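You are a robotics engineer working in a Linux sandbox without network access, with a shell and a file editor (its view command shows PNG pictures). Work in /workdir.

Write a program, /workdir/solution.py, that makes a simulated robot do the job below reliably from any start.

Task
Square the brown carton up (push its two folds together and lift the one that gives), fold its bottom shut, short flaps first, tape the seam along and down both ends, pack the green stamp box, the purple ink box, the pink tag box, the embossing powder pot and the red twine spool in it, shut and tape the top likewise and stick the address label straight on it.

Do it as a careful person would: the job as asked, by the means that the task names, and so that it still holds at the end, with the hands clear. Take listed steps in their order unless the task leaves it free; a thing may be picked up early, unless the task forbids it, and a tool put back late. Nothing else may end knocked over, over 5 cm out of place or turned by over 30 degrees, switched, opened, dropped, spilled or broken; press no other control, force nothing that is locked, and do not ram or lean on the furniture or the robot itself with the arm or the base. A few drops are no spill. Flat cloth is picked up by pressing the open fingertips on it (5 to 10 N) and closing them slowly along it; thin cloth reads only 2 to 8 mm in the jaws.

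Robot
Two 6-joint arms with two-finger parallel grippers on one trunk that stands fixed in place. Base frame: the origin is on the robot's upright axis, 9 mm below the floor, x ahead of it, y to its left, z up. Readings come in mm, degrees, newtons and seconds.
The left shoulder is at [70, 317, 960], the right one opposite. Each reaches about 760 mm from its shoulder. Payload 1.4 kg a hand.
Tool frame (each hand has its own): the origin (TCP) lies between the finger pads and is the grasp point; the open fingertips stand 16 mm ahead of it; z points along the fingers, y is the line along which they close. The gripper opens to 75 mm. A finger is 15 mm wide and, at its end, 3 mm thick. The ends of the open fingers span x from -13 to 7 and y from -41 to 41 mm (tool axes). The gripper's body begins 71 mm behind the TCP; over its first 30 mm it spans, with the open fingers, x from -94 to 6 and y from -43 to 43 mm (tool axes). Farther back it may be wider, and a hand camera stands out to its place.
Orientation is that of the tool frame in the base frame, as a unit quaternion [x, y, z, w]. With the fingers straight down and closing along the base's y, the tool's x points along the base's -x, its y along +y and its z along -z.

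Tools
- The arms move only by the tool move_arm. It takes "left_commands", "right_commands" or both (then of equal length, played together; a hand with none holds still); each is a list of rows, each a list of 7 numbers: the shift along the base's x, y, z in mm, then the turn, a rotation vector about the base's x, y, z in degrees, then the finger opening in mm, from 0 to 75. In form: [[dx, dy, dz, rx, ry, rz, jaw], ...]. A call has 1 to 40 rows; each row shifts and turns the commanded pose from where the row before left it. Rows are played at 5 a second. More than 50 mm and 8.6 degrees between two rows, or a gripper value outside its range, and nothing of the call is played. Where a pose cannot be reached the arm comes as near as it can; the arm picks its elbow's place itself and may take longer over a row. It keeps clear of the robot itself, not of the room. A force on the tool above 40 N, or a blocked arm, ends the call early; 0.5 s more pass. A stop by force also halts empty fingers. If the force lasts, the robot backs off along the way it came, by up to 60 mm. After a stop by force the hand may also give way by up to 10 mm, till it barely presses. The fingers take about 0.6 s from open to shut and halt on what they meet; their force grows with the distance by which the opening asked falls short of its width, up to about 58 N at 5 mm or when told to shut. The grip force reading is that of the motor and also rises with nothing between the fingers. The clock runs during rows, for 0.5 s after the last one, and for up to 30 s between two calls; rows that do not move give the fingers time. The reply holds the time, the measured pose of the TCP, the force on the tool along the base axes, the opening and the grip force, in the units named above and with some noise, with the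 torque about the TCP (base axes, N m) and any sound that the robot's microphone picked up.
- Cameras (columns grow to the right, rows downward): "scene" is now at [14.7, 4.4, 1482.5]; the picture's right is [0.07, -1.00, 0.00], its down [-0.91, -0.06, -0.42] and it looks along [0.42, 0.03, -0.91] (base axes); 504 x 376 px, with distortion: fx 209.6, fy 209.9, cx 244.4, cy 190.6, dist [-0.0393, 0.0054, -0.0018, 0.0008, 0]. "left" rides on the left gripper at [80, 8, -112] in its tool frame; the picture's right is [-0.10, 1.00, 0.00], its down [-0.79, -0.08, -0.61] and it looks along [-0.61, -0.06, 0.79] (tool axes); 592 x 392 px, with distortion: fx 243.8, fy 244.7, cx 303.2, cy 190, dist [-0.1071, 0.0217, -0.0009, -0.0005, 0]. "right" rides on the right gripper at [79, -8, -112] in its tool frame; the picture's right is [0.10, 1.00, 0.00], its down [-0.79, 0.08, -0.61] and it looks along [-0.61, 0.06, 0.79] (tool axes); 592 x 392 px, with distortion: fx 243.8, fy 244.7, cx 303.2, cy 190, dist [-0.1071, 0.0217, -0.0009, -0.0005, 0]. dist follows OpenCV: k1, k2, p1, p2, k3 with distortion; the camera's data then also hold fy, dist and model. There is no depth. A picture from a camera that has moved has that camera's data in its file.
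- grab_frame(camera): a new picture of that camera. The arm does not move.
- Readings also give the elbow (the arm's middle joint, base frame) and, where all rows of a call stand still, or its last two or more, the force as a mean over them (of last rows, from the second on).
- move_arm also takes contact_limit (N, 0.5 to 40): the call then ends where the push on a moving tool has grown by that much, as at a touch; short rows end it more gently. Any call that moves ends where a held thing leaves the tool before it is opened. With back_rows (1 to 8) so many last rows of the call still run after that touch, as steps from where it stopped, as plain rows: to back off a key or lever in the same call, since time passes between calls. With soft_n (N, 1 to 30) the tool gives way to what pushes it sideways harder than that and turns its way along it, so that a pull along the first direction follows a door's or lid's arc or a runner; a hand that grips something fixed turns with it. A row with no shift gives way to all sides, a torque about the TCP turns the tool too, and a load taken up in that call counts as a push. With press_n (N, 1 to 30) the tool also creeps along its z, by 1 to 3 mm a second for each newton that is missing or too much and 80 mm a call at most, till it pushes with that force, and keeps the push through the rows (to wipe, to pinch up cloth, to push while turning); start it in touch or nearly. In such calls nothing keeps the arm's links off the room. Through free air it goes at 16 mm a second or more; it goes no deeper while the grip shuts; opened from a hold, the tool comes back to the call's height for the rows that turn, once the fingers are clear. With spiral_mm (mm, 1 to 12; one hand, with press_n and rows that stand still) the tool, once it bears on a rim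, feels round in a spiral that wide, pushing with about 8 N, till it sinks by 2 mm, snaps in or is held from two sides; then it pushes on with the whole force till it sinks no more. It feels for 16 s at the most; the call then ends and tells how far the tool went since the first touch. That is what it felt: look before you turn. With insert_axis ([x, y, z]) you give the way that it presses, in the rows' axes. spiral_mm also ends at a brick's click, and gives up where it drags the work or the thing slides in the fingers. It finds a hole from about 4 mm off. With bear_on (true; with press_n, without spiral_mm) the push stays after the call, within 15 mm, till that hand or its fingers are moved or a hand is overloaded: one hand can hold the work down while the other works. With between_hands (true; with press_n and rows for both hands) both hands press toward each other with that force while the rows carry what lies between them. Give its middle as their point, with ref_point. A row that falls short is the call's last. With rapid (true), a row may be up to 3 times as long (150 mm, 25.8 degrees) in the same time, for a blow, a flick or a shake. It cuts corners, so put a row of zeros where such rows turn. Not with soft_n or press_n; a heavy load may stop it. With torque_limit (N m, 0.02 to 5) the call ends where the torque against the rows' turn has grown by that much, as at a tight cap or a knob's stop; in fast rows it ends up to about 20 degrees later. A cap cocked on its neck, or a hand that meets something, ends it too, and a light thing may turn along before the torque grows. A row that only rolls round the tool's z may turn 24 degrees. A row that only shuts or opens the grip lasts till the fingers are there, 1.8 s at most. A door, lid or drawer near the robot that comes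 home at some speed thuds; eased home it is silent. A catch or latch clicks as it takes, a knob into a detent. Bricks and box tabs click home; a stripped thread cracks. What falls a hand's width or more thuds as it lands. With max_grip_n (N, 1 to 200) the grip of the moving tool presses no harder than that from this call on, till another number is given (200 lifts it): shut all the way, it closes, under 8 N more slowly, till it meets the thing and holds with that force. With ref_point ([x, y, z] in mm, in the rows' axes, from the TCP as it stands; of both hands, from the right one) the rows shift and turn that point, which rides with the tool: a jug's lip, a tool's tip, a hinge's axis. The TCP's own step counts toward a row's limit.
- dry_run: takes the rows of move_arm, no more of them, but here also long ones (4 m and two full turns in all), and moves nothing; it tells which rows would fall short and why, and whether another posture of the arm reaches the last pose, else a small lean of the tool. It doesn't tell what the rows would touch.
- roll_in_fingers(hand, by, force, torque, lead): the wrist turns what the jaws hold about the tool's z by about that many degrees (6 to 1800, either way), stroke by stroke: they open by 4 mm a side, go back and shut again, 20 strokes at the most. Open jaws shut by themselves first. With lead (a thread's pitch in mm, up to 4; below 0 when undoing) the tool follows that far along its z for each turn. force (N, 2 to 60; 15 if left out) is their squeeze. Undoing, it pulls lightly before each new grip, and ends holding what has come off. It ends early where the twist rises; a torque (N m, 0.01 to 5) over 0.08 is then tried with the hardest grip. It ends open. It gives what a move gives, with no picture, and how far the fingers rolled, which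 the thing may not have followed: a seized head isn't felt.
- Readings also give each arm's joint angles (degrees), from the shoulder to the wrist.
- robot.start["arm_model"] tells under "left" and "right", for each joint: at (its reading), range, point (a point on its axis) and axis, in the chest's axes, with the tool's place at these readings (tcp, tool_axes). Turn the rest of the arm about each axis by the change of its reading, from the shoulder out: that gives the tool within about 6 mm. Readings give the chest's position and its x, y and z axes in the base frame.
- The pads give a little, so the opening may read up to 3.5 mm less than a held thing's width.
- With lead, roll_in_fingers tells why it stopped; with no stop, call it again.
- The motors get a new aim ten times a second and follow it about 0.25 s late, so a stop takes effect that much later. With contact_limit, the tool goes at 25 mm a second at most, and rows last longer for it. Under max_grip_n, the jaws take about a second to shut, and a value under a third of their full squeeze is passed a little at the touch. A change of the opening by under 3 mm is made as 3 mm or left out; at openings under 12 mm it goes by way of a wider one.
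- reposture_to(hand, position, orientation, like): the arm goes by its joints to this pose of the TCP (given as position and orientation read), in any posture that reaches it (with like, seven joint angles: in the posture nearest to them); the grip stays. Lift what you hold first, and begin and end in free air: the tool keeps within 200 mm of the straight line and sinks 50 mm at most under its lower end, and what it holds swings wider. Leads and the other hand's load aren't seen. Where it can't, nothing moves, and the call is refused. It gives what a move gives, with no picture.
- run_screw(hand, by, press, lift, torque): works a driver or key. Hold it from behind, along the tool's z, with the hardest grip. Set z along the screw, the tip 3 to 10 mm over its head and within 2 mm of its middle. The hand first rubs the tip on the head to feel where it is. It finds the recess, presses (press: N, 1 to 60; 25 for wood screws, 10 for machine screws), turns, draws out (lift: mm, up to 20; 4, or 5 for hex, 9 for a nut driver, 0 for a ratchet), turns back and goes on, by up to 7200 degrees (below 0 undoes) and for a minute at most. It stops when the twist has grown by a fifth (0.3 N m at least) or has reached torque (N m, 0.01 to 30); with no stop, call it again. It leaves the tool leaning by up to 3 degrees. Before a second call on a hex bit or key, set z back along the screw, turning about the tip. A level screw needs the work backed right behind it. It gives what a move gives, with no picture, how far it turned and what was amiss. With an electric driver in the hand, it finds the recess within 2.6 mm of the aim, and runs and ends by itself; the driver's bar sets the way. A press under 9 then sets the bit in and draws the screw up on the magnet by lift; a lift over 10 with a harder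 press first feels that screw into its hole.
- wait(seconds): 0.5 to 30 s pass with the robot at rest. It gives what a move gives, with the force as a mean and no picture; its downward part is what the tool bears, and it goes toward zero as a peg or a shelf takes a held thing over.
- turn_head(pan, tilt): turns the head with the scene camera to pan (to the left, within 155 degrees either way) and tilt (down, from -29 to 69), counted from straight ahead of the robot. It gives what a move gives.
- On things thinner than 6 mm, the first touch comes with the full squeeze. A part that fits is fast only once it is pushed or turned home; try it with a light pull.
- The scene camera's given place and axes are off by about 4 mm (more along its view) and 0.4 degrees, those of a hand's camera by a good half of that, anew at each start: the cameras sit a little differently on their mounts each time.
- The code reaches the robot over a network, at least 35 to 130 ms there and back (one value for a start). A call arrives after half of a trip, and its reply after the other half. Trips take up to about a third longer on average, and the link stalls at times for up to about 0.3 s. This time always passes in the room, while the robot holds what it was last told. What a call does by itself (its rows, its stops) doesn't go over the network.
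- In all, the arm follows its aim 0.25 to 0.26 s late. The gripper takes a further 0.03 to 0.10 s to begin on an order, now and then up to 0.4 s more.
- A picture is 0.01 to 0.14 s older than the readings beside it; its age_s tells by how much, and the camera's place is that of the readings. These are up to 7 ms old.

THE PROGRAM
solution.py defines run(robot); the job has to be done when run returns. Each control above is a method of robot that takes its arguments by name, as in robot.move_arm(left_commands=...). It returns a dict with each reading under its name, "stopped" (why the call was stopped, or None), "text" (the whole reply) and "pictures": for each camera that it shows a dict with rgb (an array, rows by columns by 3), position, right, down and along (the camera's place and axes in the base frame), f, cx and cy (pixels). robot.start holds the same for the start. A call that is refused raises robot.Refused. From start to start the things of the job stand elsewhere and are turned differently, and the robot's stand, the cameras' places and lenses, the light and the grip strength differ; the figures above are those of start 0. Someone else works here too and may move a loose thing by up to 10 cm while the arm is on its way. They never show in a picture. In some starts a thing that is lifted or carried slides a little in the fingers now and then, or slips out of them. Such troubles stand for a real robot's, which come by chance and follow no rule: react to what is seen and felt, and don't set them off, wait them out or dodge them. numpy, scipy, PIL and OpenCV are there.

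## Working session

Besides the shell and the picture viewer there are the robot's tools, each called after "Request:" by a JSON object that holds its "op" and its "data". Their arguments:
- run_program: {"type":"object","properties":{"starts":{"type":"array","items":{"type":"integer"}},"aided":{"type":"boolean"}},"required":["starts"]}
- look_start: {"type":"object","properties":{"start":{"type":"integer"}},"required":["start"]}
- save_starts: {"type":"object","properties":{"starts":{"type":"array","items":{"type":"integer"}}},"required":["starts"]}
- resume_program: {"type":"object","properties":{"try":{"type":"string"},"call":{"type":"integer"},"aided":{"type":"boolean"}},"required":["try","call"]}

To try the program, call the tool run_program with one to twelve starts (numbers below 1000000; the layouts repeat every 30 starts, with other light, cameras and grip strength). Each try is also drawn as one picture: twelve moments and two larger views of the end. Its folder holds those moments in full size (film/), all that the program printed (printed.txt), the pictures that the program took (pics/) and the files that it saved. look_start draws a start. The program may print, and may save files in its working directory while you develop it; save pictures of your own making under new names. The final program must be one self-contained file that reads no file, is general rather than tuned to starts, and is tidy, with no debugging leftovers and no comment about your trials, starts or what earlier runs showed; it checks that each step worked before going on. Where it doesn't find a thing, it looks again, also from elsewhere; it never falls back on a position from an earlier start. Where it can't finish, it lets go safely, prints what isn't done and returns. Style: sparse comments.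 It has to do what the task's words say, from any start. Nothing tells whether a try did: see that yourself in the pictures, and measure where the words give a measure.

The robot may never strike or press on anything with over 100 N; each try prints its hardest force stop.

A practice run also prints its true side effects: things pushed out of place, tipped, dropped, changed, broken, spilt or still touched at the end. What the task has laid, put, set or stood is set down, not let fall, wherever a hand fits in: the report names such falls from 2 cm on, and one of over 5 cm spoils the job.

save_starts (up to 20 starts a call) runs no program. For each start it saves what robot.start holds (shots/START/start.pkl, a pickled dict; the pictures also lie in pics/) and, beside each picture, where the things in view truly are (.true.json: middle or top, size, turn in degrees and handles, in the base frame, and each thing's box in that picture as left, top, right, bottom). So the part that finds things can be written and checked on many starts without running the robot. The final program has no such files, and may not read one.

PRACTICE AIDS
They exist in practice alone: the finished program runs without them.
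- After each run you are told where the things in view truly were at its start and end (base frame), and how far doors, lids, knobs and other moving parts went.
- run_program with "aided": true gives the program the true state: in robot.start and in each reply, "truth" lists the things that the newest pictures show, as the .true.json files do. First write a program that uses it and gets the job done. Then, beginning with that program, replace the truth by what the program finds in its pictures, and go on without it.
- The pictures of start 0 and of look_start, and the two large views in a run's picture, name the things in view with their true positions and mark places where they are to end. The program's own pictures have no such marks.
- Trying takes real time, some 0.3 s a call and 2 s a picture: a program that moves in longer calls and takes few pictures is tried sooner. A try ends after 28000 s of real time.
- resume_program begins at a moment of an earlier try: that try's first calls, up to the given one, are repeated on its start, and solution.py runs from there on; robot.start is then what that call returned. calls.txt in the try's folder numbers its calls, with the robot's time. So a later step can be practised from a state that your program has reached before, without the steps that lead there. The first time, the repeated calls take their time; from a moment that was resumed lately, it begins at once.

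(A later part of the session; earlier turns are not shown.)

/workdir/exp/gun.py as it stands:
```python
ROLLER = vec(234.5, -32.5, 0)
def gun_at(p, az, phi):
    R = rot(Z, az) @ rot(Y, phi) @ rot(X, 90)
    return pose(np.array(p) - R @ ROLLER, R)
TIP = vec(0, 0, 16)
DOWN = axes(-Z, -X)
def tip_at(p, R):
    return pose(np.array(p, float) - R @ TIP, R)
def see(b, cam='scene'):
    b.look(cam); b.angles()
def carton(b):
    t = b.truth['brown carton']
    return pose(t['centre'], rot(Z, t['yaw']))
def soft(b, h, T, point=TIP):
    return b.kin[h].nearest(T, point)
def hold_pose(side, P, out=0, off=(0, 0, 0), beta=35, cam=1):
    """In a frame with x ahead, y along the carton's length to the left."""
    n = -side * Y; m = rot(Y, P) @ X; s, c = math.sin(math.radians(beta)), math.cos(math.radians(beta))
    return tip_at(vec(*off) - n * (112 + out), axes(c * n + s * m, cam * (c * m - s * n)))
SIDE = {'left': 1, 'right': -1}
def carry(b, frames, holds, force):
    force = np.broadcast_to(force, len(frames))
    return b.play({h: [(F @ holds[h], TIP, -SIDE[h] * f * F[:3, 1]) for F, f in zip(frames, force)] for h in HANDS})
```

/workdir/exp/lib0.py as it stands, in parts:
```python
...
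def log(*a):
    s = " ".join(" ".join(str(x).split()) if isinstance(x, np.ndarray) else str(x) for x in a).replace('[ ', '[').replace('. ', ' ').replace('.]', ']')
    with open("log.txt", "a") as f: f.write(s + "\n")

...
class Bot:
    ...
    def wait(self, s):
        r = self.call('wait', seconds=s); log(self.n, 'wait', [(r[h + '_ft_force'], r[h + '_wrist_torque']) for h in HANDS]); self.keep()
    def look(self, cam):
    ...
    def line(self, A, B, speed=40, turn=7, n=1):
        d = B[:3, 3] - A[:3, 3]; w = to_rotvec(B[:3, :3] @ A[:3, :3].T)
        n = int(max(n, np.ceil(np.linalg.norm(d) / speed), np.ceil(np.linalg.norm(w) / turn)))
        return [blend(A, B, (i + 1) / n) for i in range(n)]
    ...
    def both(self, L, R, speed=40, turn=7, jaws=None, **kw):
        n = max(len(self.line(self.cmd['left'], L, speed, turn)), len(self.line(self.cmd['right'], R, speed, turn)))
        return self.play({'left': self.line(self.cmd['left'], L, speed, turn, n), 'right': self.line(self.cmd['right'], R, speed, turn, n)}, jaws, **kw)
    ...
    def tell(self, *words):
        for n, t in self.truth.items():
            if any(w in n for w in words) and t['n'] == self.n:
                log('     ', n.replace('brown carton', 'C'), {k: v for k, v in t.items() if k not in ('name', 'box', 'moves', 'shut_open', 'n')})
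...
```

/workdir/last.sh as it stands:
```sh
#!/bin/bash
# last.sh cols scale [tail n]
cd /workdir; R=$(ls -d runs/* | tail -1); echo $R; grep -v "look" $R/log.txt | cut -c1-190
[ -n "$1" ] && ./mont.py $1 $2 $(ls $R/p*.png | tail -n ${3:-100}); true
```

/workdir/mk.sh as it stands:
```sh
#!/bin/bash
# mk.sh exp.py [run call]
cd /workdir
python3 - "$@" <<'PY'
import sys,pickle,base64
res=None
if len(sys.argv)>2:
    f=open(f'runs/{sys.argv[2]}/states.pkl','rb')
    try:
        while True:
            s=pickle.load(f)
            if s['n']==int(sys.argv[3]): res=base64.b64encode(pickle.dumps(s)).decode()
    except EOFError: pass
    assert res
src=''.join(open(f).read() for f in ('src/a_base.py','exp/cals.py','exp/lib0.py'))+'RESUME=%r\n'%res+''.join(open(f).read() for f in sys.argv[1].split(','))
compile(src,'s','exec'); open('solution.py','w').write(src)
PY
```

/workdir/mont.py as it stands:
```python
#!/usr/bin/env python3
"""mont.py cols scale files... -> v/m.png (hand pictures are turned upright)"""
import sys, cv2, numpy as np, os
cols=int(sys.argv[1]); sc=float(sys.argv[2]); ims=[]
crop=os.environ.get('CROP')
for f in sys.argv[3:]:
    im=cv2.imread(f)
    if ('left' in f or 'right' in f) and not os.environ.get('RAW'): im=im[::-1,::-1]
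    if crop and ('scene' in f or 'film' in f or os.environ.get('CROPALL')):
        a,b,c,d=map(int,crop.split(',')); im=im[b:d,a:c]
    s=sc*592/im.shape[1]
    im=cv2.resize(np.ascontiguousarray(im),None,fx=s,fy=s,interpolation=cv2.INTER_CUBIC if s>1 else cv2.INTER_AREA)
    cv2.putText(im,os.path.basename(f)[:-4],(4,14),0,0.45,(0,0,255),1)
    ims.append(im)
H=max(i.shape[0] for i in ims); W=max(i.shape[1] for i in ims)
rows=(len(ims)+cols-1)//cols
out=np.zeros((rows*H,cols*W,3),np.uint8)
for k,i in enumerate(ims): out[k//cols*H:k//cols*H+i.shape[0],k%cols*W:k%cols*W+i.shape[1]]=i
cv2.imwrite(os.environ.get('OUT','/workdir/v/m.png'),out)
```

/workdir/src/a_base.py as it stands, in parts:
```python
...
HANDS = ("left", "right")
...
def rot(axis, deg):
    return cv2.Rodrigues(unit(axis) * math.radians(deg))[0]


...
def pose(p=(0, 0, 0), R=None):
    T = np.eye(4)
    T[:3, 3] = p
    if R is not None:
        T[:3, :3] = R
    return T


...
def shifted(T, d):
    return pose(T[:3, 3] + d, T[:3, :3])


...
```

View /workdir/v/m.png

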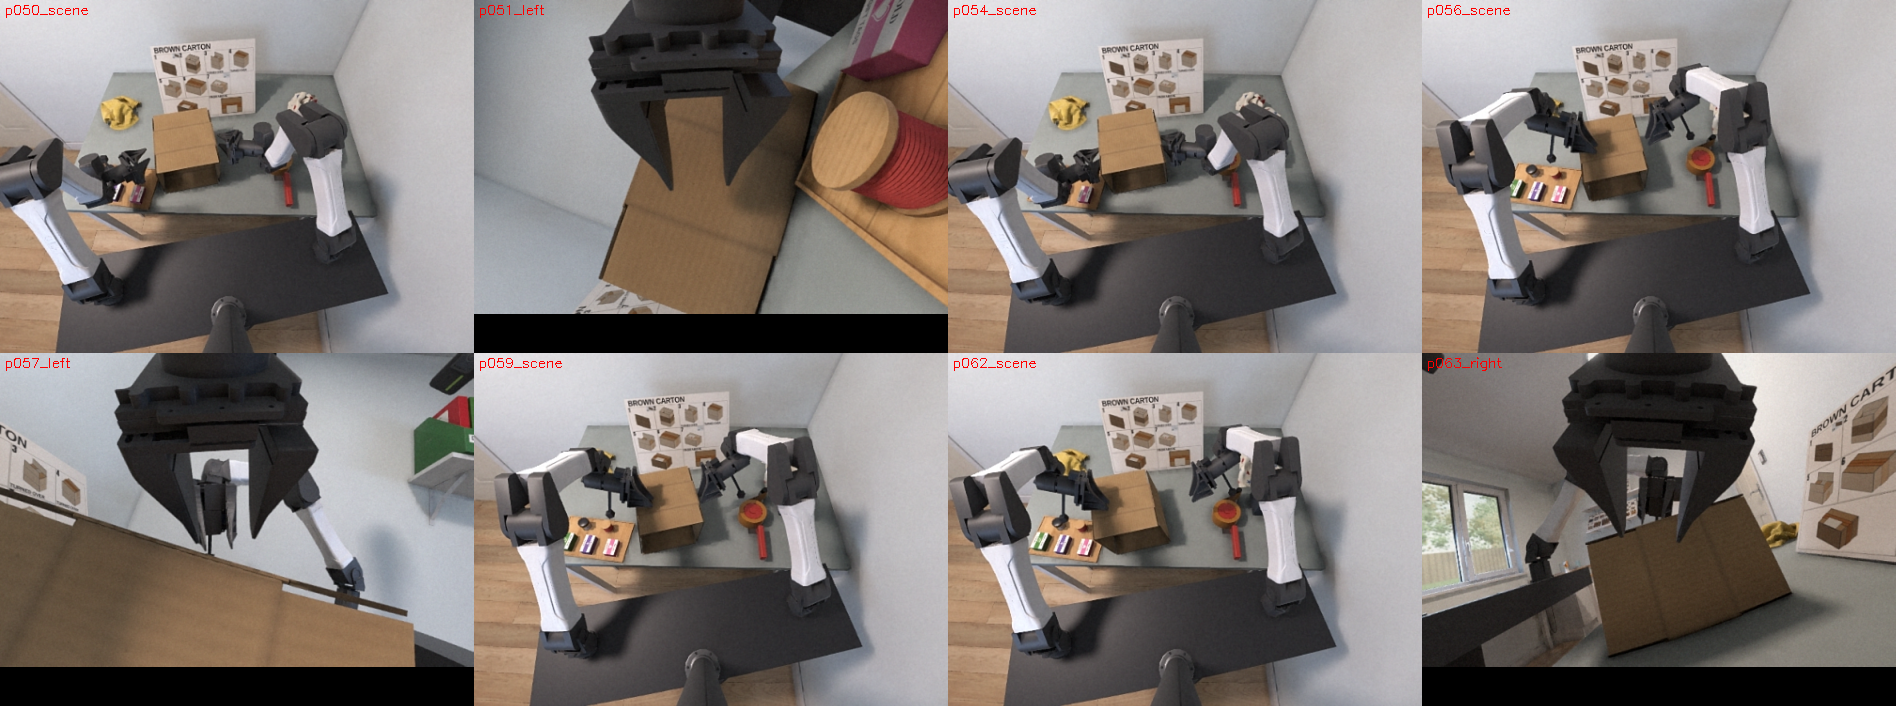

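```bash
cd /workdir && ls runs/017_start9/film; tail -17 runs/017_start9/calls.txt | tr '\n' ';'
```

```text
00_70s.png
01_76s.png
02_76s.png
03_78s.png
04_81s.png
05_86s.png
06_86s.png
07_86s.png
08_89s.png
09_92s.png
10_92s.png
11_92s.png
47 71.7 s move_arm;48 76.0 s move_arm;49 77.5 s move_arm;50 77.6 s grab_frame;51 77.7 s grab_frame;52 79.3 s move_arm;53 80.7 s move_arm;54 80.7 s grab_frame;55 86.4 s move_arm;56 86.5 s grab_frame;57 86.6 s grab_frame;58 88.6 s move_arm;59 88.6 s grab_frame;60 90.0 s move_arm;61 91.6 s move_arm;62 91.7 s grab_frame;63 91.7 s grab_frame;
```

View /workdir/runs/017_start9/film.png

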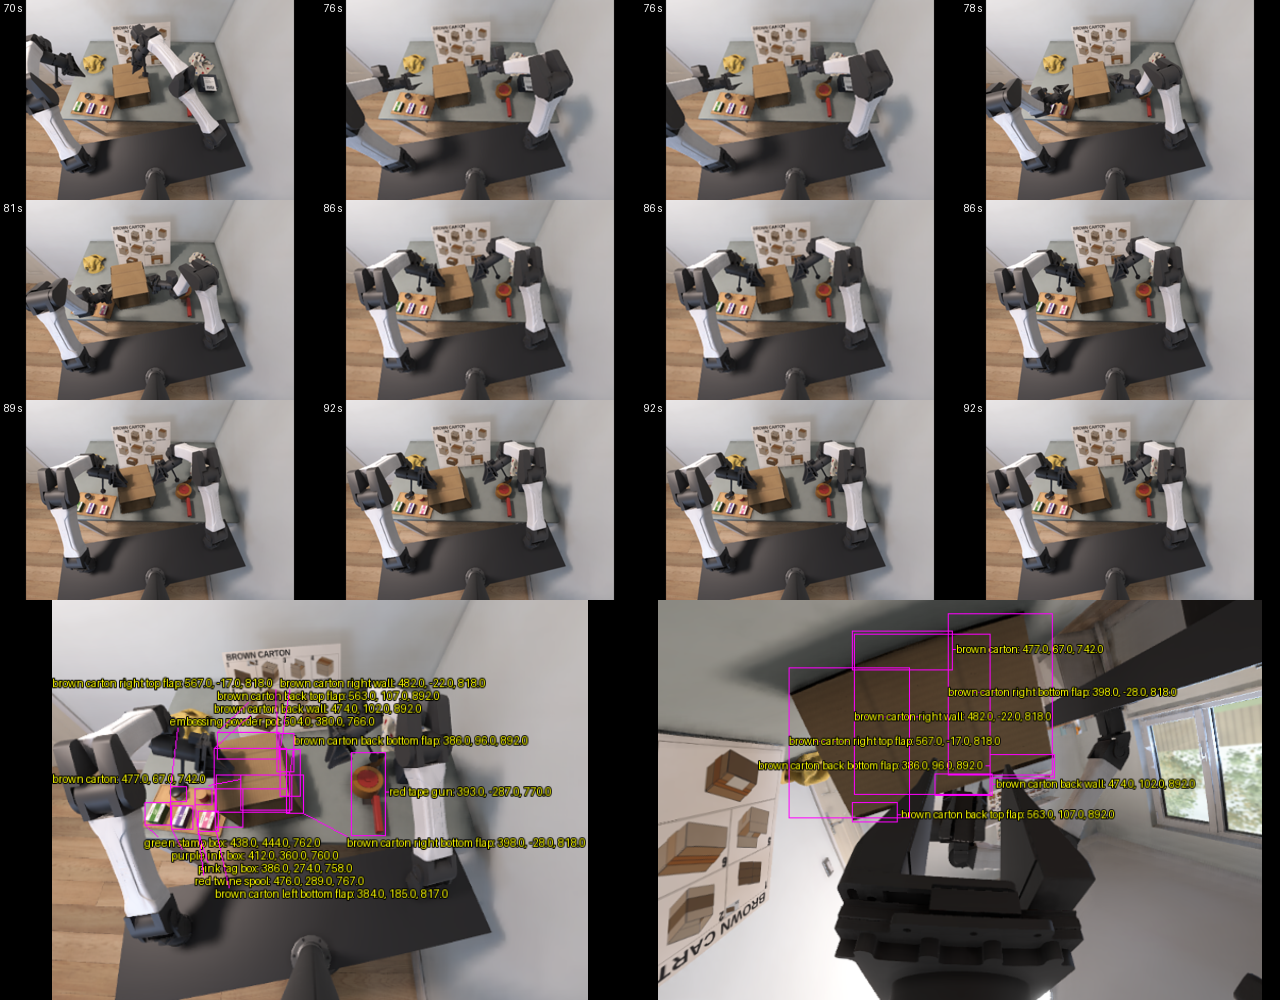

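```bash
cd /workdir && cat > exp/e14.py <<'EOF'
def run(robot):
    b = Bot(robot, 9)
    A = pose((511, 67, 816.5), rot(Z, 2))
    off = (0, 0, 10)
    def at(F, P, out, up=0): return [soft(b, h, shifted(F @ hold_pose(SIDE[h], P, out, off, 30), up * Z)) for h in HANDS]
    holds = {h: hold_pose(SIDE[h], 25, 0, off, 30) for h in HANDS}
    B = pose((440, 0, 739 + 125), rot(Z, 0) @ rot(Y, 88))
    A1, B1 = shifted(A, 85 * Z), shifted(B, 35 * Z)
    carry(b, b.line(A, shifted(A, 25 * Z), 8), holds, 8); see(b); b.wait(3); see(b)
    carry(b, b.line(shifted(A, 25 * Z), A1, 15), holds, 12); see(b); b.wait(3); see(b)
    L = b.line(A1, B1, 15, 5)
    for i in range(0, 18, 6):
        carry(b, L[i:i + 6], holds, 12); see(b)
    see(b, 'left')
EOF
./mk.sh exp/gun.py,exp/e14.py 017_start9 54 && python3 fake.py 9
```

```text
(no output)
```

Request:
{"op": "resume_program", "data": {"try": "017_start9", "call": 54, "aided": true}}

```text
start 9: the program ran to its end; ended at 97 s after 15 calls; force stops 0; side effects: none; picture: runs/018_start9/film.png
truly, at the start (base frame, mm): brown carton middle [471.0, 29.0, 742.0], turned -91.0 degrees; green stamp box middle [448.0, 426.0, 762.0], turned -21.0 degrees; brown carton inside top [426.0, 30.0, 819.0], turned -91.0 degrees; purple ink box middle [417.0, 344.0, 760.0], turned -21.0 degrees; pink tag box middle [385.0, 259.0, 758.0], turned -21.0 degrees; embossing powder pot middle [510.0, 358.0, 766.0], turned -21.0 degrees; red twine spool middle [476.0, 269.0, 767.0], turned -21.0 degrees; address label middle [432.0, -468.0, 816.0], turned -102.0 degrees; red tape gun middle [393.0, -287.0, 770.0], turned -11.0 degrees; label feeder middle [458.0, -474.0, 778.0], turned -102.0 degrees; brown carton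 right bottom flap middle [382.0, -150.0, 745.0], turned to -0.0 degrees (shut 90.0, open 0.0); brown carton back bottom flap middle [379.0, -119.0, 752.0], turned to 0.0 degrees (shut 90.0, open 0.0); order goods board middle [449.0, 327.0, 746.0], turned -21.0 degrees; brown carton back wall middle [468.0, -121.0, 752.0], turned to 178.0 degrees (shut 90.0, open 0.0); brown carton back top flap middle [556.0, -123.0, 752.0], turned to 0.0 degrees (shut 90.0, open 0.0)
truly, at the end (base frame, mm): green stamp box middle [438.0, 444.0, 762.0], turned -17.0 degrees; purple ink box middle [412.0, 360.0, 760.0], turned -17.0 degrees; pink tag box middle [386.0, 274.0, 758.0], turned -17.0 degrees; embossing powder pot middle [504.0, 380.0, 766.0], turned -17.0 degrees; red twine spool middle [476.0, 289.0, 767.0], turned -17.0 degrees; brown carton back wall middle [452.0, 0.0, 896.0], turned to 93.8 degrees (shut 90.0, open 0.0); brown carton left wall middle [450.0, 112.0, 819.0], turned to 86.2 degrees (shut 90.0, open 0.0); brown carton right wall middle [453.0, -102.0, 819.0], turned to 86.2 degrees (shut 90.0, open 0.0); brown carton back top flap middle [541.0, 1.0, 896.0], turned to 0.3 degrees (shut 90.0, open 0.0); brown carton back bottom flap middle [363.0, -2.0, 896.0], turned to 0.2 degrees (shut 90.0, open 0.0); brown carton left top flap middle [535.0, 113.0, 819.0], turned to 0.0 degrees (shut 90.0, open 0.0); brown carton right top flap middle [538.0, -101.0, 819.0], turned to -0.0 degrees (shut 90.0, open 0.0); brown carton right bottom flap middle [369.0, -103.0, 819.0], turned to -0.0 degrees (shut 90.0, open 0.0); brown carton left bottom flap middle [365.0, 110.0, 819.0], turned to 0.0 degrees (shut 90.0, open 0.0); brown carton front bottom flap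 middle [363.0, 8.0, 743.0], turned to 0.3 degrees (shut 90.0, open 0.0); red tape gun middle [393.0, -287.0, 770.0], turned -11.0 degrees
truly, parts that move: brown carton right bottom flap turns from 90 (shut) to 0 (open) degrees: -0 at the start, -0 to -0 on the way, -0 at the end; brown carton back bottom flap turns from 90 (shut) to 0 (open) degrees: 0 at the start, 0 to 0.2 on the way, 0.2 at the end; brown carton back wall turns from 90 (shut) to 0 (open) degrees: 178 at the start, 56.4 to 178 on the way, 93.8 at the end; brown carton back top flap turns from 90 (shut) to 0 (open) degrees: 0 at the start, 0 to 0.3 on the way, 0.3 at the end; brown carton right wall turns from 90 (shut) to 0 (open) degrees: 86.2 at the start, 86.2 to 123.6 on the way, 86.2 at the end; brown carton right top flap turns from 90 (shut) to 0 (open) degrees: -0 at the start, -0 to -0 on the way, -0 at the end; brown carton left wall turns from 90 (shut) to 0 (open) degrees: 86.2 at the start, 86.2 to 123.6 on the way, 86.2 at the end; brown carton left bottom flap turns from 90 (shut) to 0 (open) degrees: -0 at the start, -0 to -0 on the way, 0 at the end
```

```bash
cd /workdir && ./last.sh
```

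```text
runs/018_start9
55 t82 l [496 187 851] err [-3.3 -5.1 -4.4] [-0.4 0.7 -1 ] F [1 7 -5] push [-1.1 -5.9 0.6] w 40.1 
55 t82 r [506 -58 851] err [-2.3 1.3 -3.9] [0.2 0.8 0.6] F [3 -7 -4] push [0.1 7.6 0.1] w 40.1 
       BB=0 BT=0 BW=90 LB=0 LT=0 LW=89 RB=0 RT=0 RW=89 ([506.0, 73.0, 760.0], -87.0, 1)
57 wait [([0.5, 7.1, -2.4], [0.06, -0.12, 0.01]), ([2.4, -6.8, -2.7], [0.02, -0.03, -0.02])]
       BB=0 BT=0 BW=90 LB=0 LT=0 LW=89 RB=0 RT=0 RW=89 ([506.0, 73.0, 760.0], -87.0, 1)
59 t87 l [494 186 909] err [-5.7 -6.8 -5.4] [-0.6 1 -1.5] F [2 8 -4] push [-0.3 -10.2 0.3] w 40.1 
59 t87 r [505 -57 909] err [-3.6 2 -5.7] [0.3 1.1 0.8] F [-1 -10 -3] push [0.2 11.8 -0.2] w 40.1 
       BT=0 BW=90 LB=0 LT=0 LW=90 RB=0 RT=0 RW=90 ([503.0, 72.0, 817.0], -87.0, 1)
61 wait [([-1.6, 9.9, -1.3], [0.12, -0.1, 0.05]), ([1.0, -9.8, -1.1], [-0.02, 0.07, -0.03])]
       BT=0 BW=90 LB=0 LT=0 LW=90 RB=0 RT=0 RW=90 ([503.0, 72.0, 817.0], -87.0, 1)
63 t93 l [469 135 929] err [-15.7 -35.3 12.1] [-4.7 -0.4 -7 ] F [-2 2 -1] push [-1.7 -2 1.1] w 40.1 
63 t93 r [473 -42 938] err [-17.7 39.5 23.4] [4.8 -3.2 8.9] F [-0 -1 -1] push [-0.8 1.3 -0.3] w 40.1 
       BB=0 BT=0 BW=56 LB=0 LT=0 LW=123 RB=0 RT=0 RW=123 ([462.0, 35.0, 799.0], -92.0, 33)
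65 t94 l [457 107 935] err [-12.8 -41.1 20.9] [-8.1 -0.6 -5.8] F [-6 -0 -1] push [-0.2 -0.4 0.3] w 40.1 
65 t94 r [458 -62 935] err [-14.6 41.1 22.9] [7.4 -1.8 6.8] F [-7 1 -0] push [0.2 0.9 -0 ] w 40.1 
       BB=0 BT=0 BW=93 LB=0 LT=0 LW=86 RB=0 RT=0 RW=86 ([452.0, 10.0, 742.0], -89.0, 0)
67 t96 l [450 87 929] err [-3.5 -39.2 22 ] [-8.4 -1.2 -1.6] F [6 2 -0] push [-0.7 -0.6 0.1] w 40.1 
67 t96 r [448 -87 927] err [-5 39.2 20.6] [7.9 -1.1 1.9] F [-7 2 0] push [-0.2 0.5 0.2] w 40.1 
       BB=0 BT=0 BW=93 LB=0 LT=0 LW=86 RB=0 RT=0 RW=86 ([452.0, 10.0, 742.0], -89.0, 0)
       BB=0 BT=0 BW=93 FB=0 LB=0 LT=0 LW=86 RB=0 RT=0 RW=86
```

```bash
cd /workdir && python3 - <<'EOF'
s=open('exp/e14.py').read()
i=s.index("    carry(b, b.line(A, sh")
s=s[:i]+'''    L = b.line(A1, B1, 15, 5)
    for i in range(7):
        r = carry(b, L[i:i + 1], holds, 12); see(b); b.look('left' if i % 2 else 'right')
    log(r['text'][-300:])
'''
open('exp/e14.py','w').write(s)
EOF
./mk.sh exp/gun.py,exp/e14.py 018_start9 62 && python3 fake.py 9
```

```text
(no output)
```

Request:
{"op": "resume_program", "data": {"try": "018_start9", "call": 62, "aided": true}}

```text
start 9: the program ran to its end; ended at 98 s after 21 calls; force stops 0; side effects: none; picture: runs/019_start9/film.png
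truly, at the start (base frame, mm): brown carton middle [471.0, 29.0, 742.0], turned -91.0 degrees; green stamp box middle [448.0, 426.0, 762.0], turned -21.0 degrees; brown carton inside top [426.0, 30.0, 819.0], turned -91.0 degrees; purple ink box middle [417.0, 344.0, 760.0], turned -21.0 degrees; pink tag box middle [385.0, 259.0, 758.0], turned -21.0 degrees; embossing powder pot middle [510.0, 358.0, 766.0], turned -21.0 degrees; red twine spool middle [476.0, 269.0, 767.0], turned -21.0 degrees; address label middle [432.0, -468.0, 816.0], turned -102.0 degrees; red tape gun middle [393.0, -287.0, 770.0], turned -11.0 degrees; label feeder middle [458.0, -474.0, 778.0], turned -102.0 degrees; brown carton right bottom flap middle [382.0, -150.0, 745.0], turned to -0.0 degrees (shut 90.0, open 0.0); brown carton back bottom flap middle [379.0, -119.0, 752.0], turned to 0.0 degrees (shut 90.0, open 0.0); order goods board middle [449.0, 327.0, 746.0], turned -21.0 degrees; brown carton back wall middle [468.0, -121.0, 752.0], turned to 178.0 degrees (shut 90.0, open 0.0); brown carton back top flap middle [556.0, -123.0, 752.0], turned to 0.0 degrees (shut 90.0, open 0.0)
truly, at the end (base frame, mm): brown carton middle [471.0, 31.0, 742.0], turned -88.0 degrees; green stamp box middle [438.0, 444.0, 762.0], turned -17.0 degrees; purple ink box middle [412.0, 360.0, 760.0], turned -17.0 degrees; pink tag box middle [386.0, 274.0, 758.0], turned -17.0 degrees; embossing powder pot middle [504.0, 380.0, 766.0], turned -17.0 degrees; red twine spool middle [476.0, 289.0, 767.0], turned -17.0 degrees; address label middle [432.0, -468.0, 816.0], turned -102.0 degrees; brown carton back wall middle [472.0, 19.0, 896.0], turned to 94.8 degrees (shut 90.0, open 0.0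); brown carton back bottom flap middle [383.0, 16.0, 896.0], turned to 0.1 degrees (shut 90.0, open 0.0); brown carton back top flap middle [560.0, 22.0, 896.0], turned to 0.2 degrees (shut 90.0, open 0.0); brown carton left wall middle [468.0, 132.0, 819.0], turned to 85.2 degrees (shut 90.0, open 0.0); brown carton right wall middle [475.0, -82.0, 819.0], turned to 85.2 degrees (shut 90.0, open 0.0); brown carton left bottom flap middle [383.0, 129.0, 819.0], turned to 0.0 degrees (shut 90.0, open 0.0); brown carton left top flap middle [553.0, 135.0, 819.0], turned to -0.0 degrees (shut 90.0, open 0.0); brown carton right bottom flap middle [390.0, -84.0, 819.0], turned to -0.0 degrees (shut 90.0, open 0.0); brown carton right top flap middle [560.0, -79.0, 819.0], turned to -0.0 degrees (shut 90.0, open 0.0)
truly, parts that move: brown carton right bottom flap turns from 90 (shut) to 0 (open) degrees: -0 at the start, -0 to -0 on the way, -0 at the end; brown carton back bottom flap turns from 90 (shut) to 0 (open) degrees: 0 at the start, 0 to 0.1 on the way, 0.1 at the end; brown carton back wall turns from 90 (shut) to 0 (open) degrees: 178 at the start, 53.7 to 178 on the way, 94.8 at the end; brown carton back top flap turns from 90 (shut) to 0 (open) degrees: 0 at the start, 0 to 0.2 on the way, 0.2 at the end; brown carton left wall turns from 90 (shut) to 0 (open) degrees: 89.8 at the start, 85.2 to 126.3 on the way, 85.2 at the end; brown carton right wall turns from 90 (shut) to 0 (open) degrees: 89.8 at the start, 85.2 to 126.3 on the way, 85.2 at the end; brown carton right top flap turns from 90 (shut) to 0 (open) degrees: -0 at the start, -0 to -0 on the way, -0 at the end; brown carton left bottom flap turns from 90 (shut) to 0 (open) degrees: -0 at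 the start, -0 to -0 on the way, 0 at the end
```

```bash
cd /workdir && ./last.sh 4 0.8 8
```

```text
runs/019_start9
63 t92 l [490 182 911] err [-6.3 -6.9 -4.1] [-0.7 0.9 -1.9] F [-1 10 -3] push [0.4 -10.3 0.3] w 40.1 
63 t92 r [500 -61 908] err [-4.7 2.1 -6.9] [-0 1.1 0.3] F [2 -10 -3] push [-0.7 11.4 0.1] w 40.1 
       BB=0 BT=0 BW=89 FT=0 LB=0 LT=0 LW=90 RB=0 RT=0 RW=90 ([491.0, 68.0, 818.0], -87.0, 6)
66 t93 l [487 177 913] err [-7.5 -8.6 -2.5] [-1.1 0.8 -2 ] F [-1 11 -4] push [-0.1 -10 -0.3] w 40.1 
66 t93 r [499 -66 908] err [-3.6 0.7 -7 ] [-0.4 0.8 0.2] F [0 -10 -4] push [-0.9 11.3 0.4] w 40.1 
       BB=0 BW=89 LB=0 LT=0 LW=90 RB=0 RT=0 RW=90 ([481.0, 63.0, 820.0], -86.0, 11)
69 t94 l [479 155 922] err [-12.5 -26.2 6 ] [-2.6 -0.1 -5.7] F [3 5 -2] push [-1.7 -4.6 1.1] w 40.1 
69 t94 r [484 -46 923] err [-15.1 23.8 7.7] [2.2 -0.7 6.1] F [1 -4 -1] push [-0.2 6.1 0 ] w 39.7 
       BB=0 BT=0 BW=54 LB=0 LT=0 LW=126 RT=0 RW=126 ([476.0, 29.0, 788.0], -91.0, 26)
72 t94 l [469 143 922] err [-20.5 -35 5.2] [-4.3 0.8 -7.6] F [-7 -0 -2] push [-1.5 -1.7 1.4] w 40.1 
72 t94 r [478 -37 939] err [-18.6 36.7 23.2] [4.5 -3.4 9.1] F [0 -2 -0] push [-0.2 2.8 -1.6] w 39.7 
       BB=0 BT=0 BW=72 LB=0 LT=0 LW=107 RB=0 RT=0 RW=107 ([472.0, 36.0, 778.0], -89.0, 20)
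75 t96 l [465 131 929] err [-21.6 -42.7 12.6] [-5.8 -0.1 -9.1] F [-1 0 -2] push [-1.5 0.5 1 ] w 40.1 
75 t96 r [469 -37 931] err [-24.7 40.8 16.1] [4.8 -1.5 9.9] F [4 1 -2] push [-0.2 0.6 0.1] w 40.1 
       BB=0 BT=0 BW=94 LB=0 LT=0 LW=85 RB=0 RT=0 RW=85 ([471.0, 31.0, 742.0], -88.0, 0)
78 t96 l [463 126 934] err [-21.3 -43.9 17.8] [-6.8 -0.6 -9.1] F [-4 0 1] push [-0.8 0.2 0.1] w 40.1 
78 t96 r [466 -38 933] err [-24.3 43.7 18.3] [5.3 -1.7 10 ] F [0 1 -1] push [-0.4 -0.5 0.4] w 40.1 
       BB=0 BT=0 BW=94 LB=0 LT=0 LW=85 RB=0 RT=0 RW=85 ([471.0, 31.0, 742.0], -88.0, 0)
81 t98 l [462 123 935] err [-20.6 -43.7 18.8] [-7.4 -0.3 -8.8] F [-5 -2 -1] push [-0.5 0.1 0 ] w 40.1 
81 t98 r [467 -41 937] err [-21.1 43.7 22.6] [6 -2.4 9.5] F [1 1 0] push [-0.6 -0.5 -0.2] w 40.1 
       BB=0 BT=0 BW=94 LB=0 LT=0 LW=85 RB=0 RT=0 RW=85 ([471.0, 31.0, 742.0], -88.0, 0)
 -72.5]
right_elbow: [163.2, -265.0, 1209.1]
left joints allow a turn about the tool's z of: [30.0, -210.0]
right joints allow a turn about the tool's z of: [190.0, -40.0]
chest position: [0.1, -0.1, 960.0]
chest axes: [[1.0, 0.0, 0.0], [0.0, 1.0, 0.0], [0.0, 0.0, 1.0]]
head pan, tilt: [-10.5, 62.3]
```

View /workdir/v/m.png

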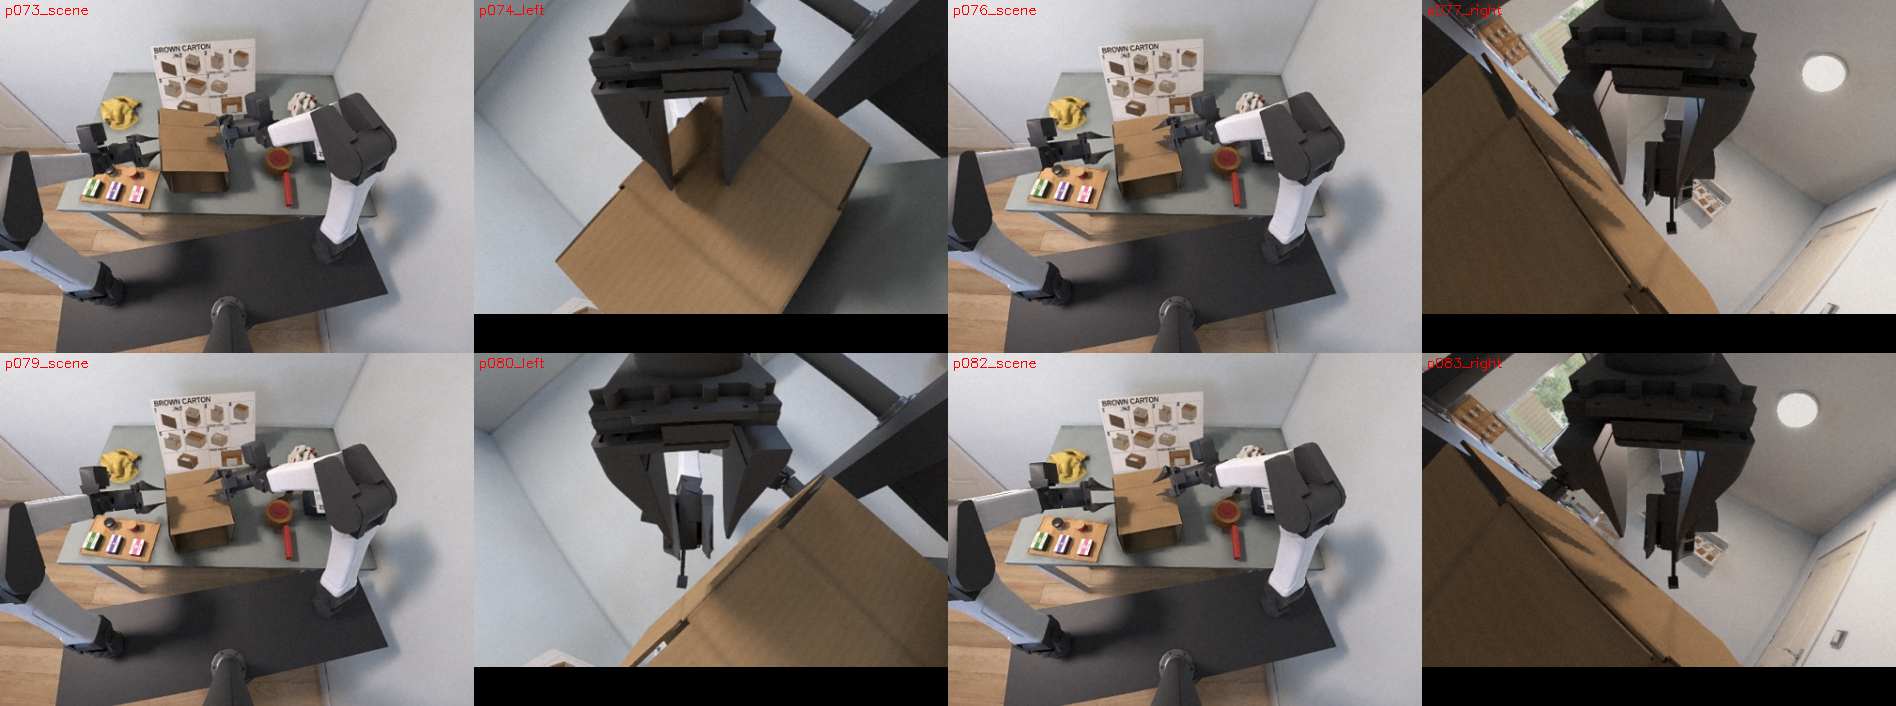

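```bash
cd /workdir
cat > exp/e15.py <<'EOF'
def run(robot):
    b = Bot(robot, 9)
    A = pose((471.5, 25, 816.5), rot(Z, 2))
    off = (0, 0, 5)
    def at(F, P, out, up=0): return [soft(b, h, shifted(F @ hold_pose(SIDE[h], P, out, off, 30), up * Z)) for h in HANDS]
    b.both(*at(A, 50, 40, 110), jaws={'left': 50, 'right': 50}); b.both(*at(A, 28, 20), speed=20)
    holds = {h: hold_pose(SIDE[h], 28, 0, off, 30) for h in HANDS}
    b.both(*at(A, 28, 0), speed=5)
    carry(b, [A] * 4, holds, (2, 4, 5, 6)); see(b)
    def F(a): return pose((471.5 - a * .4, 25 - a * .3, 739 + 125 * math.sin(math.radians(a)) + 78 * math.cos(math.radians(a))), rot(Y, a))
    carry(b, [F(a) for a in np.linspace(3, 45, 11)], holds, 6); see(b)
    carry(b, [F(a) for a in np.linspace(49, 88, 10)], holds, 6); see(b)
    B = shifted(F(88), -5 * Z)
    carry(b, [B] * 5, holds, (6, 6, 4, 2, 0))
    b.both(*at(B, 28, 40), speed=10); see(b); see(b, 'right'); b.tell('wall')
EOF
./mk.sh exp/gun.py,exp/e15.py 019_start9 83 && python3 fake.py 9
```

```text
(no output)
```

Request:
{"op": "resume_program", "data": {"try": "019_start9", "call": 83, "aided": true}}

```text
start 9: the program ran to its end; ended at 112 s after 13 calls; force stops 0; side effects: none; picture: runs/020_start9/film.png
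truly, at the start (base frame, mm): brown carton middle [471.0, 29.0, 742.0], turned -91.0 degrees; green stamp box middle [448.0, 426.0, 762.0], turned -21.0 degrees; brown carton inside top [426.0, 30.0, 819.0], turned -91.0 degrees; purple ink box middle [417.0, 344.0, 760.0], turned -21.0 degrees; pink tag box middle [385.0, 259.0, 758.0], turned -21.0 degrees; embossing powder pot middle [510.0, 358.0, 766.0], turned -21.0 degrees; red twine spool middle [476.0, 269.0, 767.0], turned -21.0 degrees; address label middle [432.0, -468.0, 816.0], turned -102.0 degrees; red tape gun middle [393.0, -287.0, 770.0], turned -11.0 degrees; label feeder middle [458.0, -474.0, 778.0], turned -102.0 degrees; brown carton right bottom flap middle [382.0, -150.0, 745.0], turned to -0.0 degrees (shut 90.0, open 0.0); brown carton back bottom flap middle [379.0, -119.0, 752.0], turned to 0.0 degrees (shut 90.0, open 0.0); order goods board middle [449.0, 327.0, 746.0], turned -21.0 degrees; brown carton back wall middle [468.0, -121.0, 752.0], turned to 178.0 degrees (shut 90.0, open 0.0); brown carton back top flap middle [556.0, -123.0, 752.0], turned to 0.0 degrees (shut 90.0, open 0.0)
truly, at the end (base frame, mm): brown carton middle [446.0, 29.0, 742.0], turned -89.0 degrees; green stamp box middle [438.0, 444.0, 762.0], turned -17.0 degrees; purple ink box middle [412.0, 360.0, 760.0], turned -17.0 degrees; pink tag box middle [386.0, 274.0, 758.0], turned -17.0 degrees; embossing powder pot middle [504.0, 380.0, 766.0], turned -17.0 degrees; red twine spool middle [476.0, 289.0, 767.0], turned -17.0 degrees; brown carton left wall middle [445.0, 122.0, 818.0], turned to 79.3 degrees (shut 90.0, open 0.0); brown carton right wall middle [448.0, -91.0, 818.0], turned to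 79.3 degrees (shut 90.0, open 0.0); brown carton left top flap middle [530.0, 123.0, 818.0], turned to -0.0 degrees (shut 90.0, open 0.0); brown carton left bottom flap middle [360.0, 121.0, 818.0], turned to 0.0 degrees (shut 90.0, open 0.0); brown carton right top flap middle [533.0, -90.0, 818.0], turned to -0.0 degrees (shut 90.0, open 0.0); brown carton right bottom flap middle [363.0, -93.0, 818.0], turned to -0.0 degrees (shut 90.0, open 0.0); brown carton back wall middle [447.0, 2.0, 894.0], turned to 100.7 degrees (shut 90.0, open 0.0); red tape gun middle [393.0, -287.0, 770.0], turned -11.0 degrees; brown carton back top flap middle [536.0, 3.0, 893.0], turned to 0.2 degrees (shut 90.0, open 0.0); brown carton back bottom flap middle [358.0, 0.0, 893.0], turned to 0.2 degrees (shut 90.0, open 0.0)
truly, parts that move: brown carton right bottom flap turns from 90 (shut) to 0 (open) degrees: -0 at the start, -0 to -0 on the way, -0 at the end; brown carton back bottom flap turns from 90 (shut) to 0 (open) degrees: 0 at the start, 0 to 0.2 on the way, 0.2 at the end; brown carton back wall turns from 90 (shut) to 0 (open) degrees: 178 at the start, 53.7 to 178 on the way, 100.7 at the end; brown carton back top flap turns from 90 (shut) to 0 (open) degrees: 0 at the start, 0 to 0.2 on the way, 0.2 at the end; brown carton left wall turns from 90 (shut) to 0 (open) degrees: 90 at the start, 78.5 to 126.3 on the way, 79.3 at the end; brown carton right wall turns from 90 (shut) to 0 (open) degrees: 90 at the start, 78.5 to 126.3 on the way, 79.3 at the end; brown carton right top flap turns from 90 (shut) to 0 (open) degrees: -0 at the start, -0 to -0 on the way, -0 at the end; brown carton left bottom flap turns from 90 (shut) to 0 (open) degrees: -0 at the start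, -0 to -0 on the way, 0 at the end
```

```bash
cd /workdir && ./last.sh 4 0.8 4
```

```text
runs/020_start9
84 t99 l [462 188 936] err [1.1 -2.3 -1.2] [-0.2 0.3 -0.2] F [7 1 -0] push [-1.5 2 1.4] w 50.0 
84 t99 r [475 -136 937] err [2.9 5 -0.8] [0.1 0.4 0.3] F [4 2 -3] push [-2.1 -3.4 2.1] w 50.0 
85 t101 l [461 172 827] err [1.7 1.5 2.1] [-0 0 -0.1] F [1 1 2] push [0.8 -0.3 0.2] w 50.0 
85 t101 r [473 -123 829] err [3.2 -2 3.5] [0.3 -0.4 0 ] F [1 -0 2] push [1.1 0.8 -0.3] w 50.0 
86 t102 l [460 152 825] err [0.1 1 -0.1] [0.2 0.2 -0.1] F [0 0 2] push [0.7 -0.3 0.5] w 50.0 
86 t102 r [470 -105 828] err [1.1 -3.7 2.5] [-0.2 -0.2 -0.3] F [-1 -2 -2] push [2 2.4 -0.3] w 50.0 
87 t103 l [458 148 826] err [-2.2 -3 0.7] [-0.2 0.2 -0.9] F [2 5 -2] push [0.6 -5.5 -0 ] w 50.0 
87 t103 r [468 -100 829] err [-0.6 1.3 3.5] [0.3 -0.2 0.7] F [2 -5 -0] push [1 6.4 -0.3] w 50.0 
       BB=0 BT=0 BW=89 FB=0 FT=0 LB=0 LT=0 LW=90 RB=0 RT=0 RW=90 ([470.0, 31.0, 742.0], -88.0, 0)
89 t106 l [453 134 898] err [-1.3 -2.9 4.4] [-0.6 -0.8 -0.9] F [-4 6 0] push [0.2 -5.9 -0.7] w 50.0 
89 t106 r [455 -113 895] err [-0.1 1.3 1.6] [0 -1.1 0.5] F [-4 -4 -1] push [-0.5 5.5 -0.1] w 50.0 
       BB=0 BT=0 BW=94 LB=0 LT=0 LW=86 RB=0 RT=0 RW=86 ([450.0, 28.0, 742.0], -88.0, 0)
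91 t109 l [457 113 906] err [11.9 -11.9 32.4] [-5.3 -3.9 0.7] F [-7 5 8] push [-1.9 -6.3 -5.8] w 49.8 
91 t109 r [456 -127 905] err [10.8 0.4 31.3] [3.5 -2.8 -1.7] F [-8 -6 7] push [-0.8 10.8 -7.3] w 49.8 
       BB=0 BT=0 BW=101 FT=1 LB=0 LT=0 LW=78 RB=0 RT=0 RW=78 ([446.0, 28.0, 742.0], -89.0, 0)
93 t111 l [449 126 873] err [4.4 1.3 3.6] [-0.7 -0.4 0.5] F [7 2 -1] push [-0.4 -0.7 -1.5] w 50.0 
93 t111 r [449 -130 881] err [4.5 -2.8 11.8] [1.1 -0.4 -0.8] F [3 -2 2] push [0.2 2.9 -3.8] w 50.0 
94 t112 l [446 161 872] err [1 -3.2 2.5] [-0.4 -0.3 0.2] F [-4 -2 -0] push [-0.5 0.7 0 ] w 50.0 
94 t112 r [445 -167 871] err [0.3 0 1.9] [0.2 -0.1 -0 ] F [-4 1 0] push [-0 0.3 -0.6] w 50.0 
       BB=0 BT=0 BW=100 LB=0 LT=0 LW=79 RB=0 RT=0 RW=79 ([446.0, 29.0, 742.0], -89.0, 0)
       BB=0 BT=0 BW=100 LB=0 LT=0 LW=79 RB=0 RT=0 RW=79 ([446.0, 29.0, 742.0], -89.0, 0)
      C back wall {'centre': [447.0, 2.0, 894.0], 'axis': [-1.0, -0.01, 0.0], 'pivot': [448.0, -103.0, 892.0], 'now': 100.7}
      C left wall {'centre': [445.0, 122.0, 818.0], 'axis': [-1.0, -0.01, 0.0], 'pivot': [445.0, 107.0, 892.0], 'now': 79.3}
      C right wall {'centre': [448.0, -91.0, 818.0], 'axis': [-1.0, -0.01, 0.0], 'pivot': [448.0, -76.0, 744.0], 'now': 79.3}
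```

View /workdir/v/m.png

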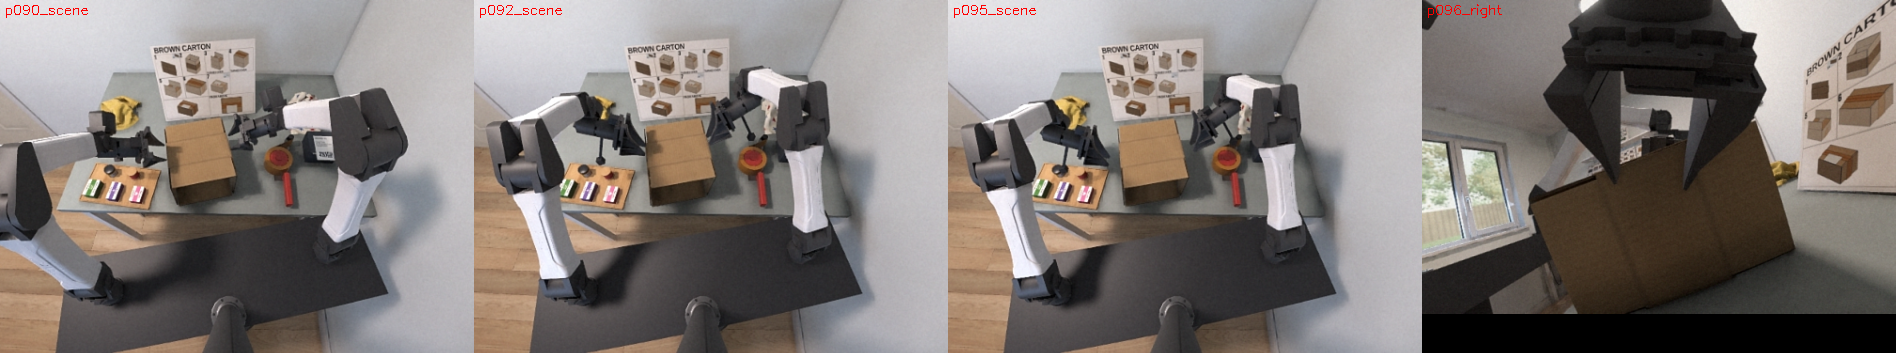

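```bash
cd /workdir && cat > exp/e15.py <<'EOF'
def run(robot):
    b = Bot(robot, 9)
    A = pose((446.5, 15.5, 816.5), rot(Z, 1))
    off = (0, 0, 0)
    def at(F, P, out, up=0): return [soft(b, h, shifted(F @ hold_pose(SIDE[h], P, out, off, 30), up * Z)) for h in HANDS]
    b.both(*at(A, 50, 40, 40), jaws={'left': 75, 'right': 75}, quiet=True); b.both(*at(A, 32, 20), speed=20, quiet=True)
    holds = {h: hold_pose(SIDE[h], 32, 0, off, 30) for h in HANDS}
    b.both(*at(A, 32, 0), speed=5, quiet=True)
    carry(b, [A] * 4, holds, (2, 4, 6, 8)); see(b)
    def F(a): return pose((446.5, 15.5, 739 + 125 * math.sin(math.radians(a)) + 78 * math.cos(math.radians(a))), rot(Y, a))
    for a in (6, 12, 18, 24, 36, 48):
        carry(b, b.line(F(a - 6 if a < 30 else a - 12), F(a), 8, 3), holds, 8); see(b)
        t = b.truth['brown carton back wall']; log(t['centre'], t['axis'])
        if a > 20 and abs(t['axis'][2]) < .1: return
    carry(b, [F(a) for a in np.linspace(52, 86, 10)], holds, 8); see(b)
    B = shifted(F(86), -8 * Z)
    carry(b, [B] * 5, holds, (6, 6, 4, 2, 0))
    b.both(*at(B, 32, 40), speed=10); see(b); see(b, 'right'); b.tell('wall')
EOF
./mk.sh exp/gun.py,exp/e15.py 020_start9 96 && python3 fake.py 9
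```

```text
(no output)
```

Request:
{"op": "resume_program", "data": {"try": "020_start9", "call": 96, "aided": true}}

```text
start 9: the program ran to its end; ended at 124 s after 13 calls; force stops 0; side effects: carton right is still touched; carton left is still touched; picture: runs/021_start9/film.png
truly, at the start (base frame, mm): brown carton middle [471.0, 29.0, 742.0], turned -91.0 degrees; green stamp box middle [448.0, 426.0, 762.0], turned -21.0 degrees; brown carton inside top [426.0, 30.0, 819.0], turned -91.0 degrees; purple ink box middle [417.0, 344.0, 760.0], turned -21.0 degrees; pink tag box middle [385.0, 259.0, 758.0], turned -21.0 degrees; embossing powder pot middle [510.0, 358.0, 766.0], turned -21.0 degrees; red twine spool middle [476.0, 269.0, 767.0], turned -21.0 degrees; address label middle [432.0, -468.0, 816.0], turned -102.0 degrees; red tape gun middle [393.0, -287.0, 770.0], turned -11.0 degrees; label feeder middle [458.0, -474.0, 778.0], turned -102.0 degrees; brown carton right bottom flap middle [382.0, -150.0, 745.0], turned to -0.0 degrees (shut 90.0, open 0.0); brown carton back bottom flap middle [379.0, -119.0, 752.0], turned to 0.0 degrees (shut 90.0, open 0.0); order goods board middle [449.0, 327.0, 746.0], turned -21.0 degrees; brown carton back wall middle [468.0, -121.0, 752.0], turned to 178.0 degrees (shut 90.0, open 0.0); brown carton back top flap middle [556.0, -123.0, 752.0], turned to 0.0 degrees (shut 90.0, open 0.0)
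truly, at the end (base frame, mm): brown carton middle [434.0, 24.0, 742.0], turned -88.0 degrees; green stamp box middle [438.0, 444.0, 762.0], turned -17.0 degrees; purple ink box middle [412.0, 360.0, 760.0], turned -17.0 degrees; pink tag box middle [386.0, 274.0, 758.0], turned -17.0 degrees; red twine spool middle [476.0, 289.0, 767.0], turned -17.0 degrees; address label middle [432.0, -468.0, 816.0], turned -102.0 degrees; brown carton right wall middle [439.0, -86.0, 819.0], turned to 87.6 degrees (shut 90.0, open 0.0); brown carton left wall middle [430.0, 128.0, 819.0], turned to 87.6 degrees (shut 90.0, open 0.0); brown carton left top flap middle [515.0, 131.0, 819.0], turned to -0.0 degrees (shut 90.0, open 0.0); brown carton right top flap middle [524.0, -82.0, 819.0], turned to -0.0 degrees (shut 90.0, open 0.0); brown carton right bottom flap middle [354.0, -89.0, 819.0], turned to -0.0 degrees (shut 90.0, open 0.0); brown carton left bottom flap middle [345.0, 124.0, 819.0], turned to 0.0 degrees (shut 90.0, open 0.0); brown carton back wall middle [435.0, 18.0, 896.0], turned to 92.4 degrees (shut 90.0, open 0.0); brown carton back top flap middle [523.0, 21.0, 896.0], turned to 0.2 degrees (shut 90.0, open 0.0); brown carton back bottom flap middle [346.0, 14.0, 896.0], turned to 0.2 degrees (shut 90.0, open 0.0); brown carton front top flap middle [523.0, 28.0, 743.0], turned to 1.2 degrees (shut 90.0, open 0.0)
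truly, parts that move: brown carton right bottom flap turns from 90 (shut) to 0 (open) degrees: -0 at the start, -0 to -0 on the way, -0 at the end; brown carton back bottom flap turns from 90 (shut) to 0 (open) degrees: 0 at the start, 0 to 0.2 on the way, 0.2 at the end; brown carton back wall turns from 90 (shut) to 0 (open) degrees: 178 at the start, 89.8 to 178 on the way, 92.4 at the end; brown carton back top flap turns from 90 (shut) to 0 (open) degrees: 0 at the start, 0 to 0.2 on the way, 0.2 at the end; brown carton left wall turns from 90 (shut) to 0 (open) degrees: 85.2 at the start, 78.5 to 90.2 on the way, 87.6 at the end; brown carton right wall turns from 90 (shut) to 0 (open) degrees: 85.2 at the start, 78.5 to 90.2 on the way, 87.6 at the end; brown carton left bottom flap turns from 90 (shut) to 0 (open) degrees: 0 at the start, 0 to 0 on the way, 0 at the end; brown carton left top flap turns from 90 (shut) to 0 (open) degrees: -0 at the start, -0 to -0 on the way, -0 at the end
```

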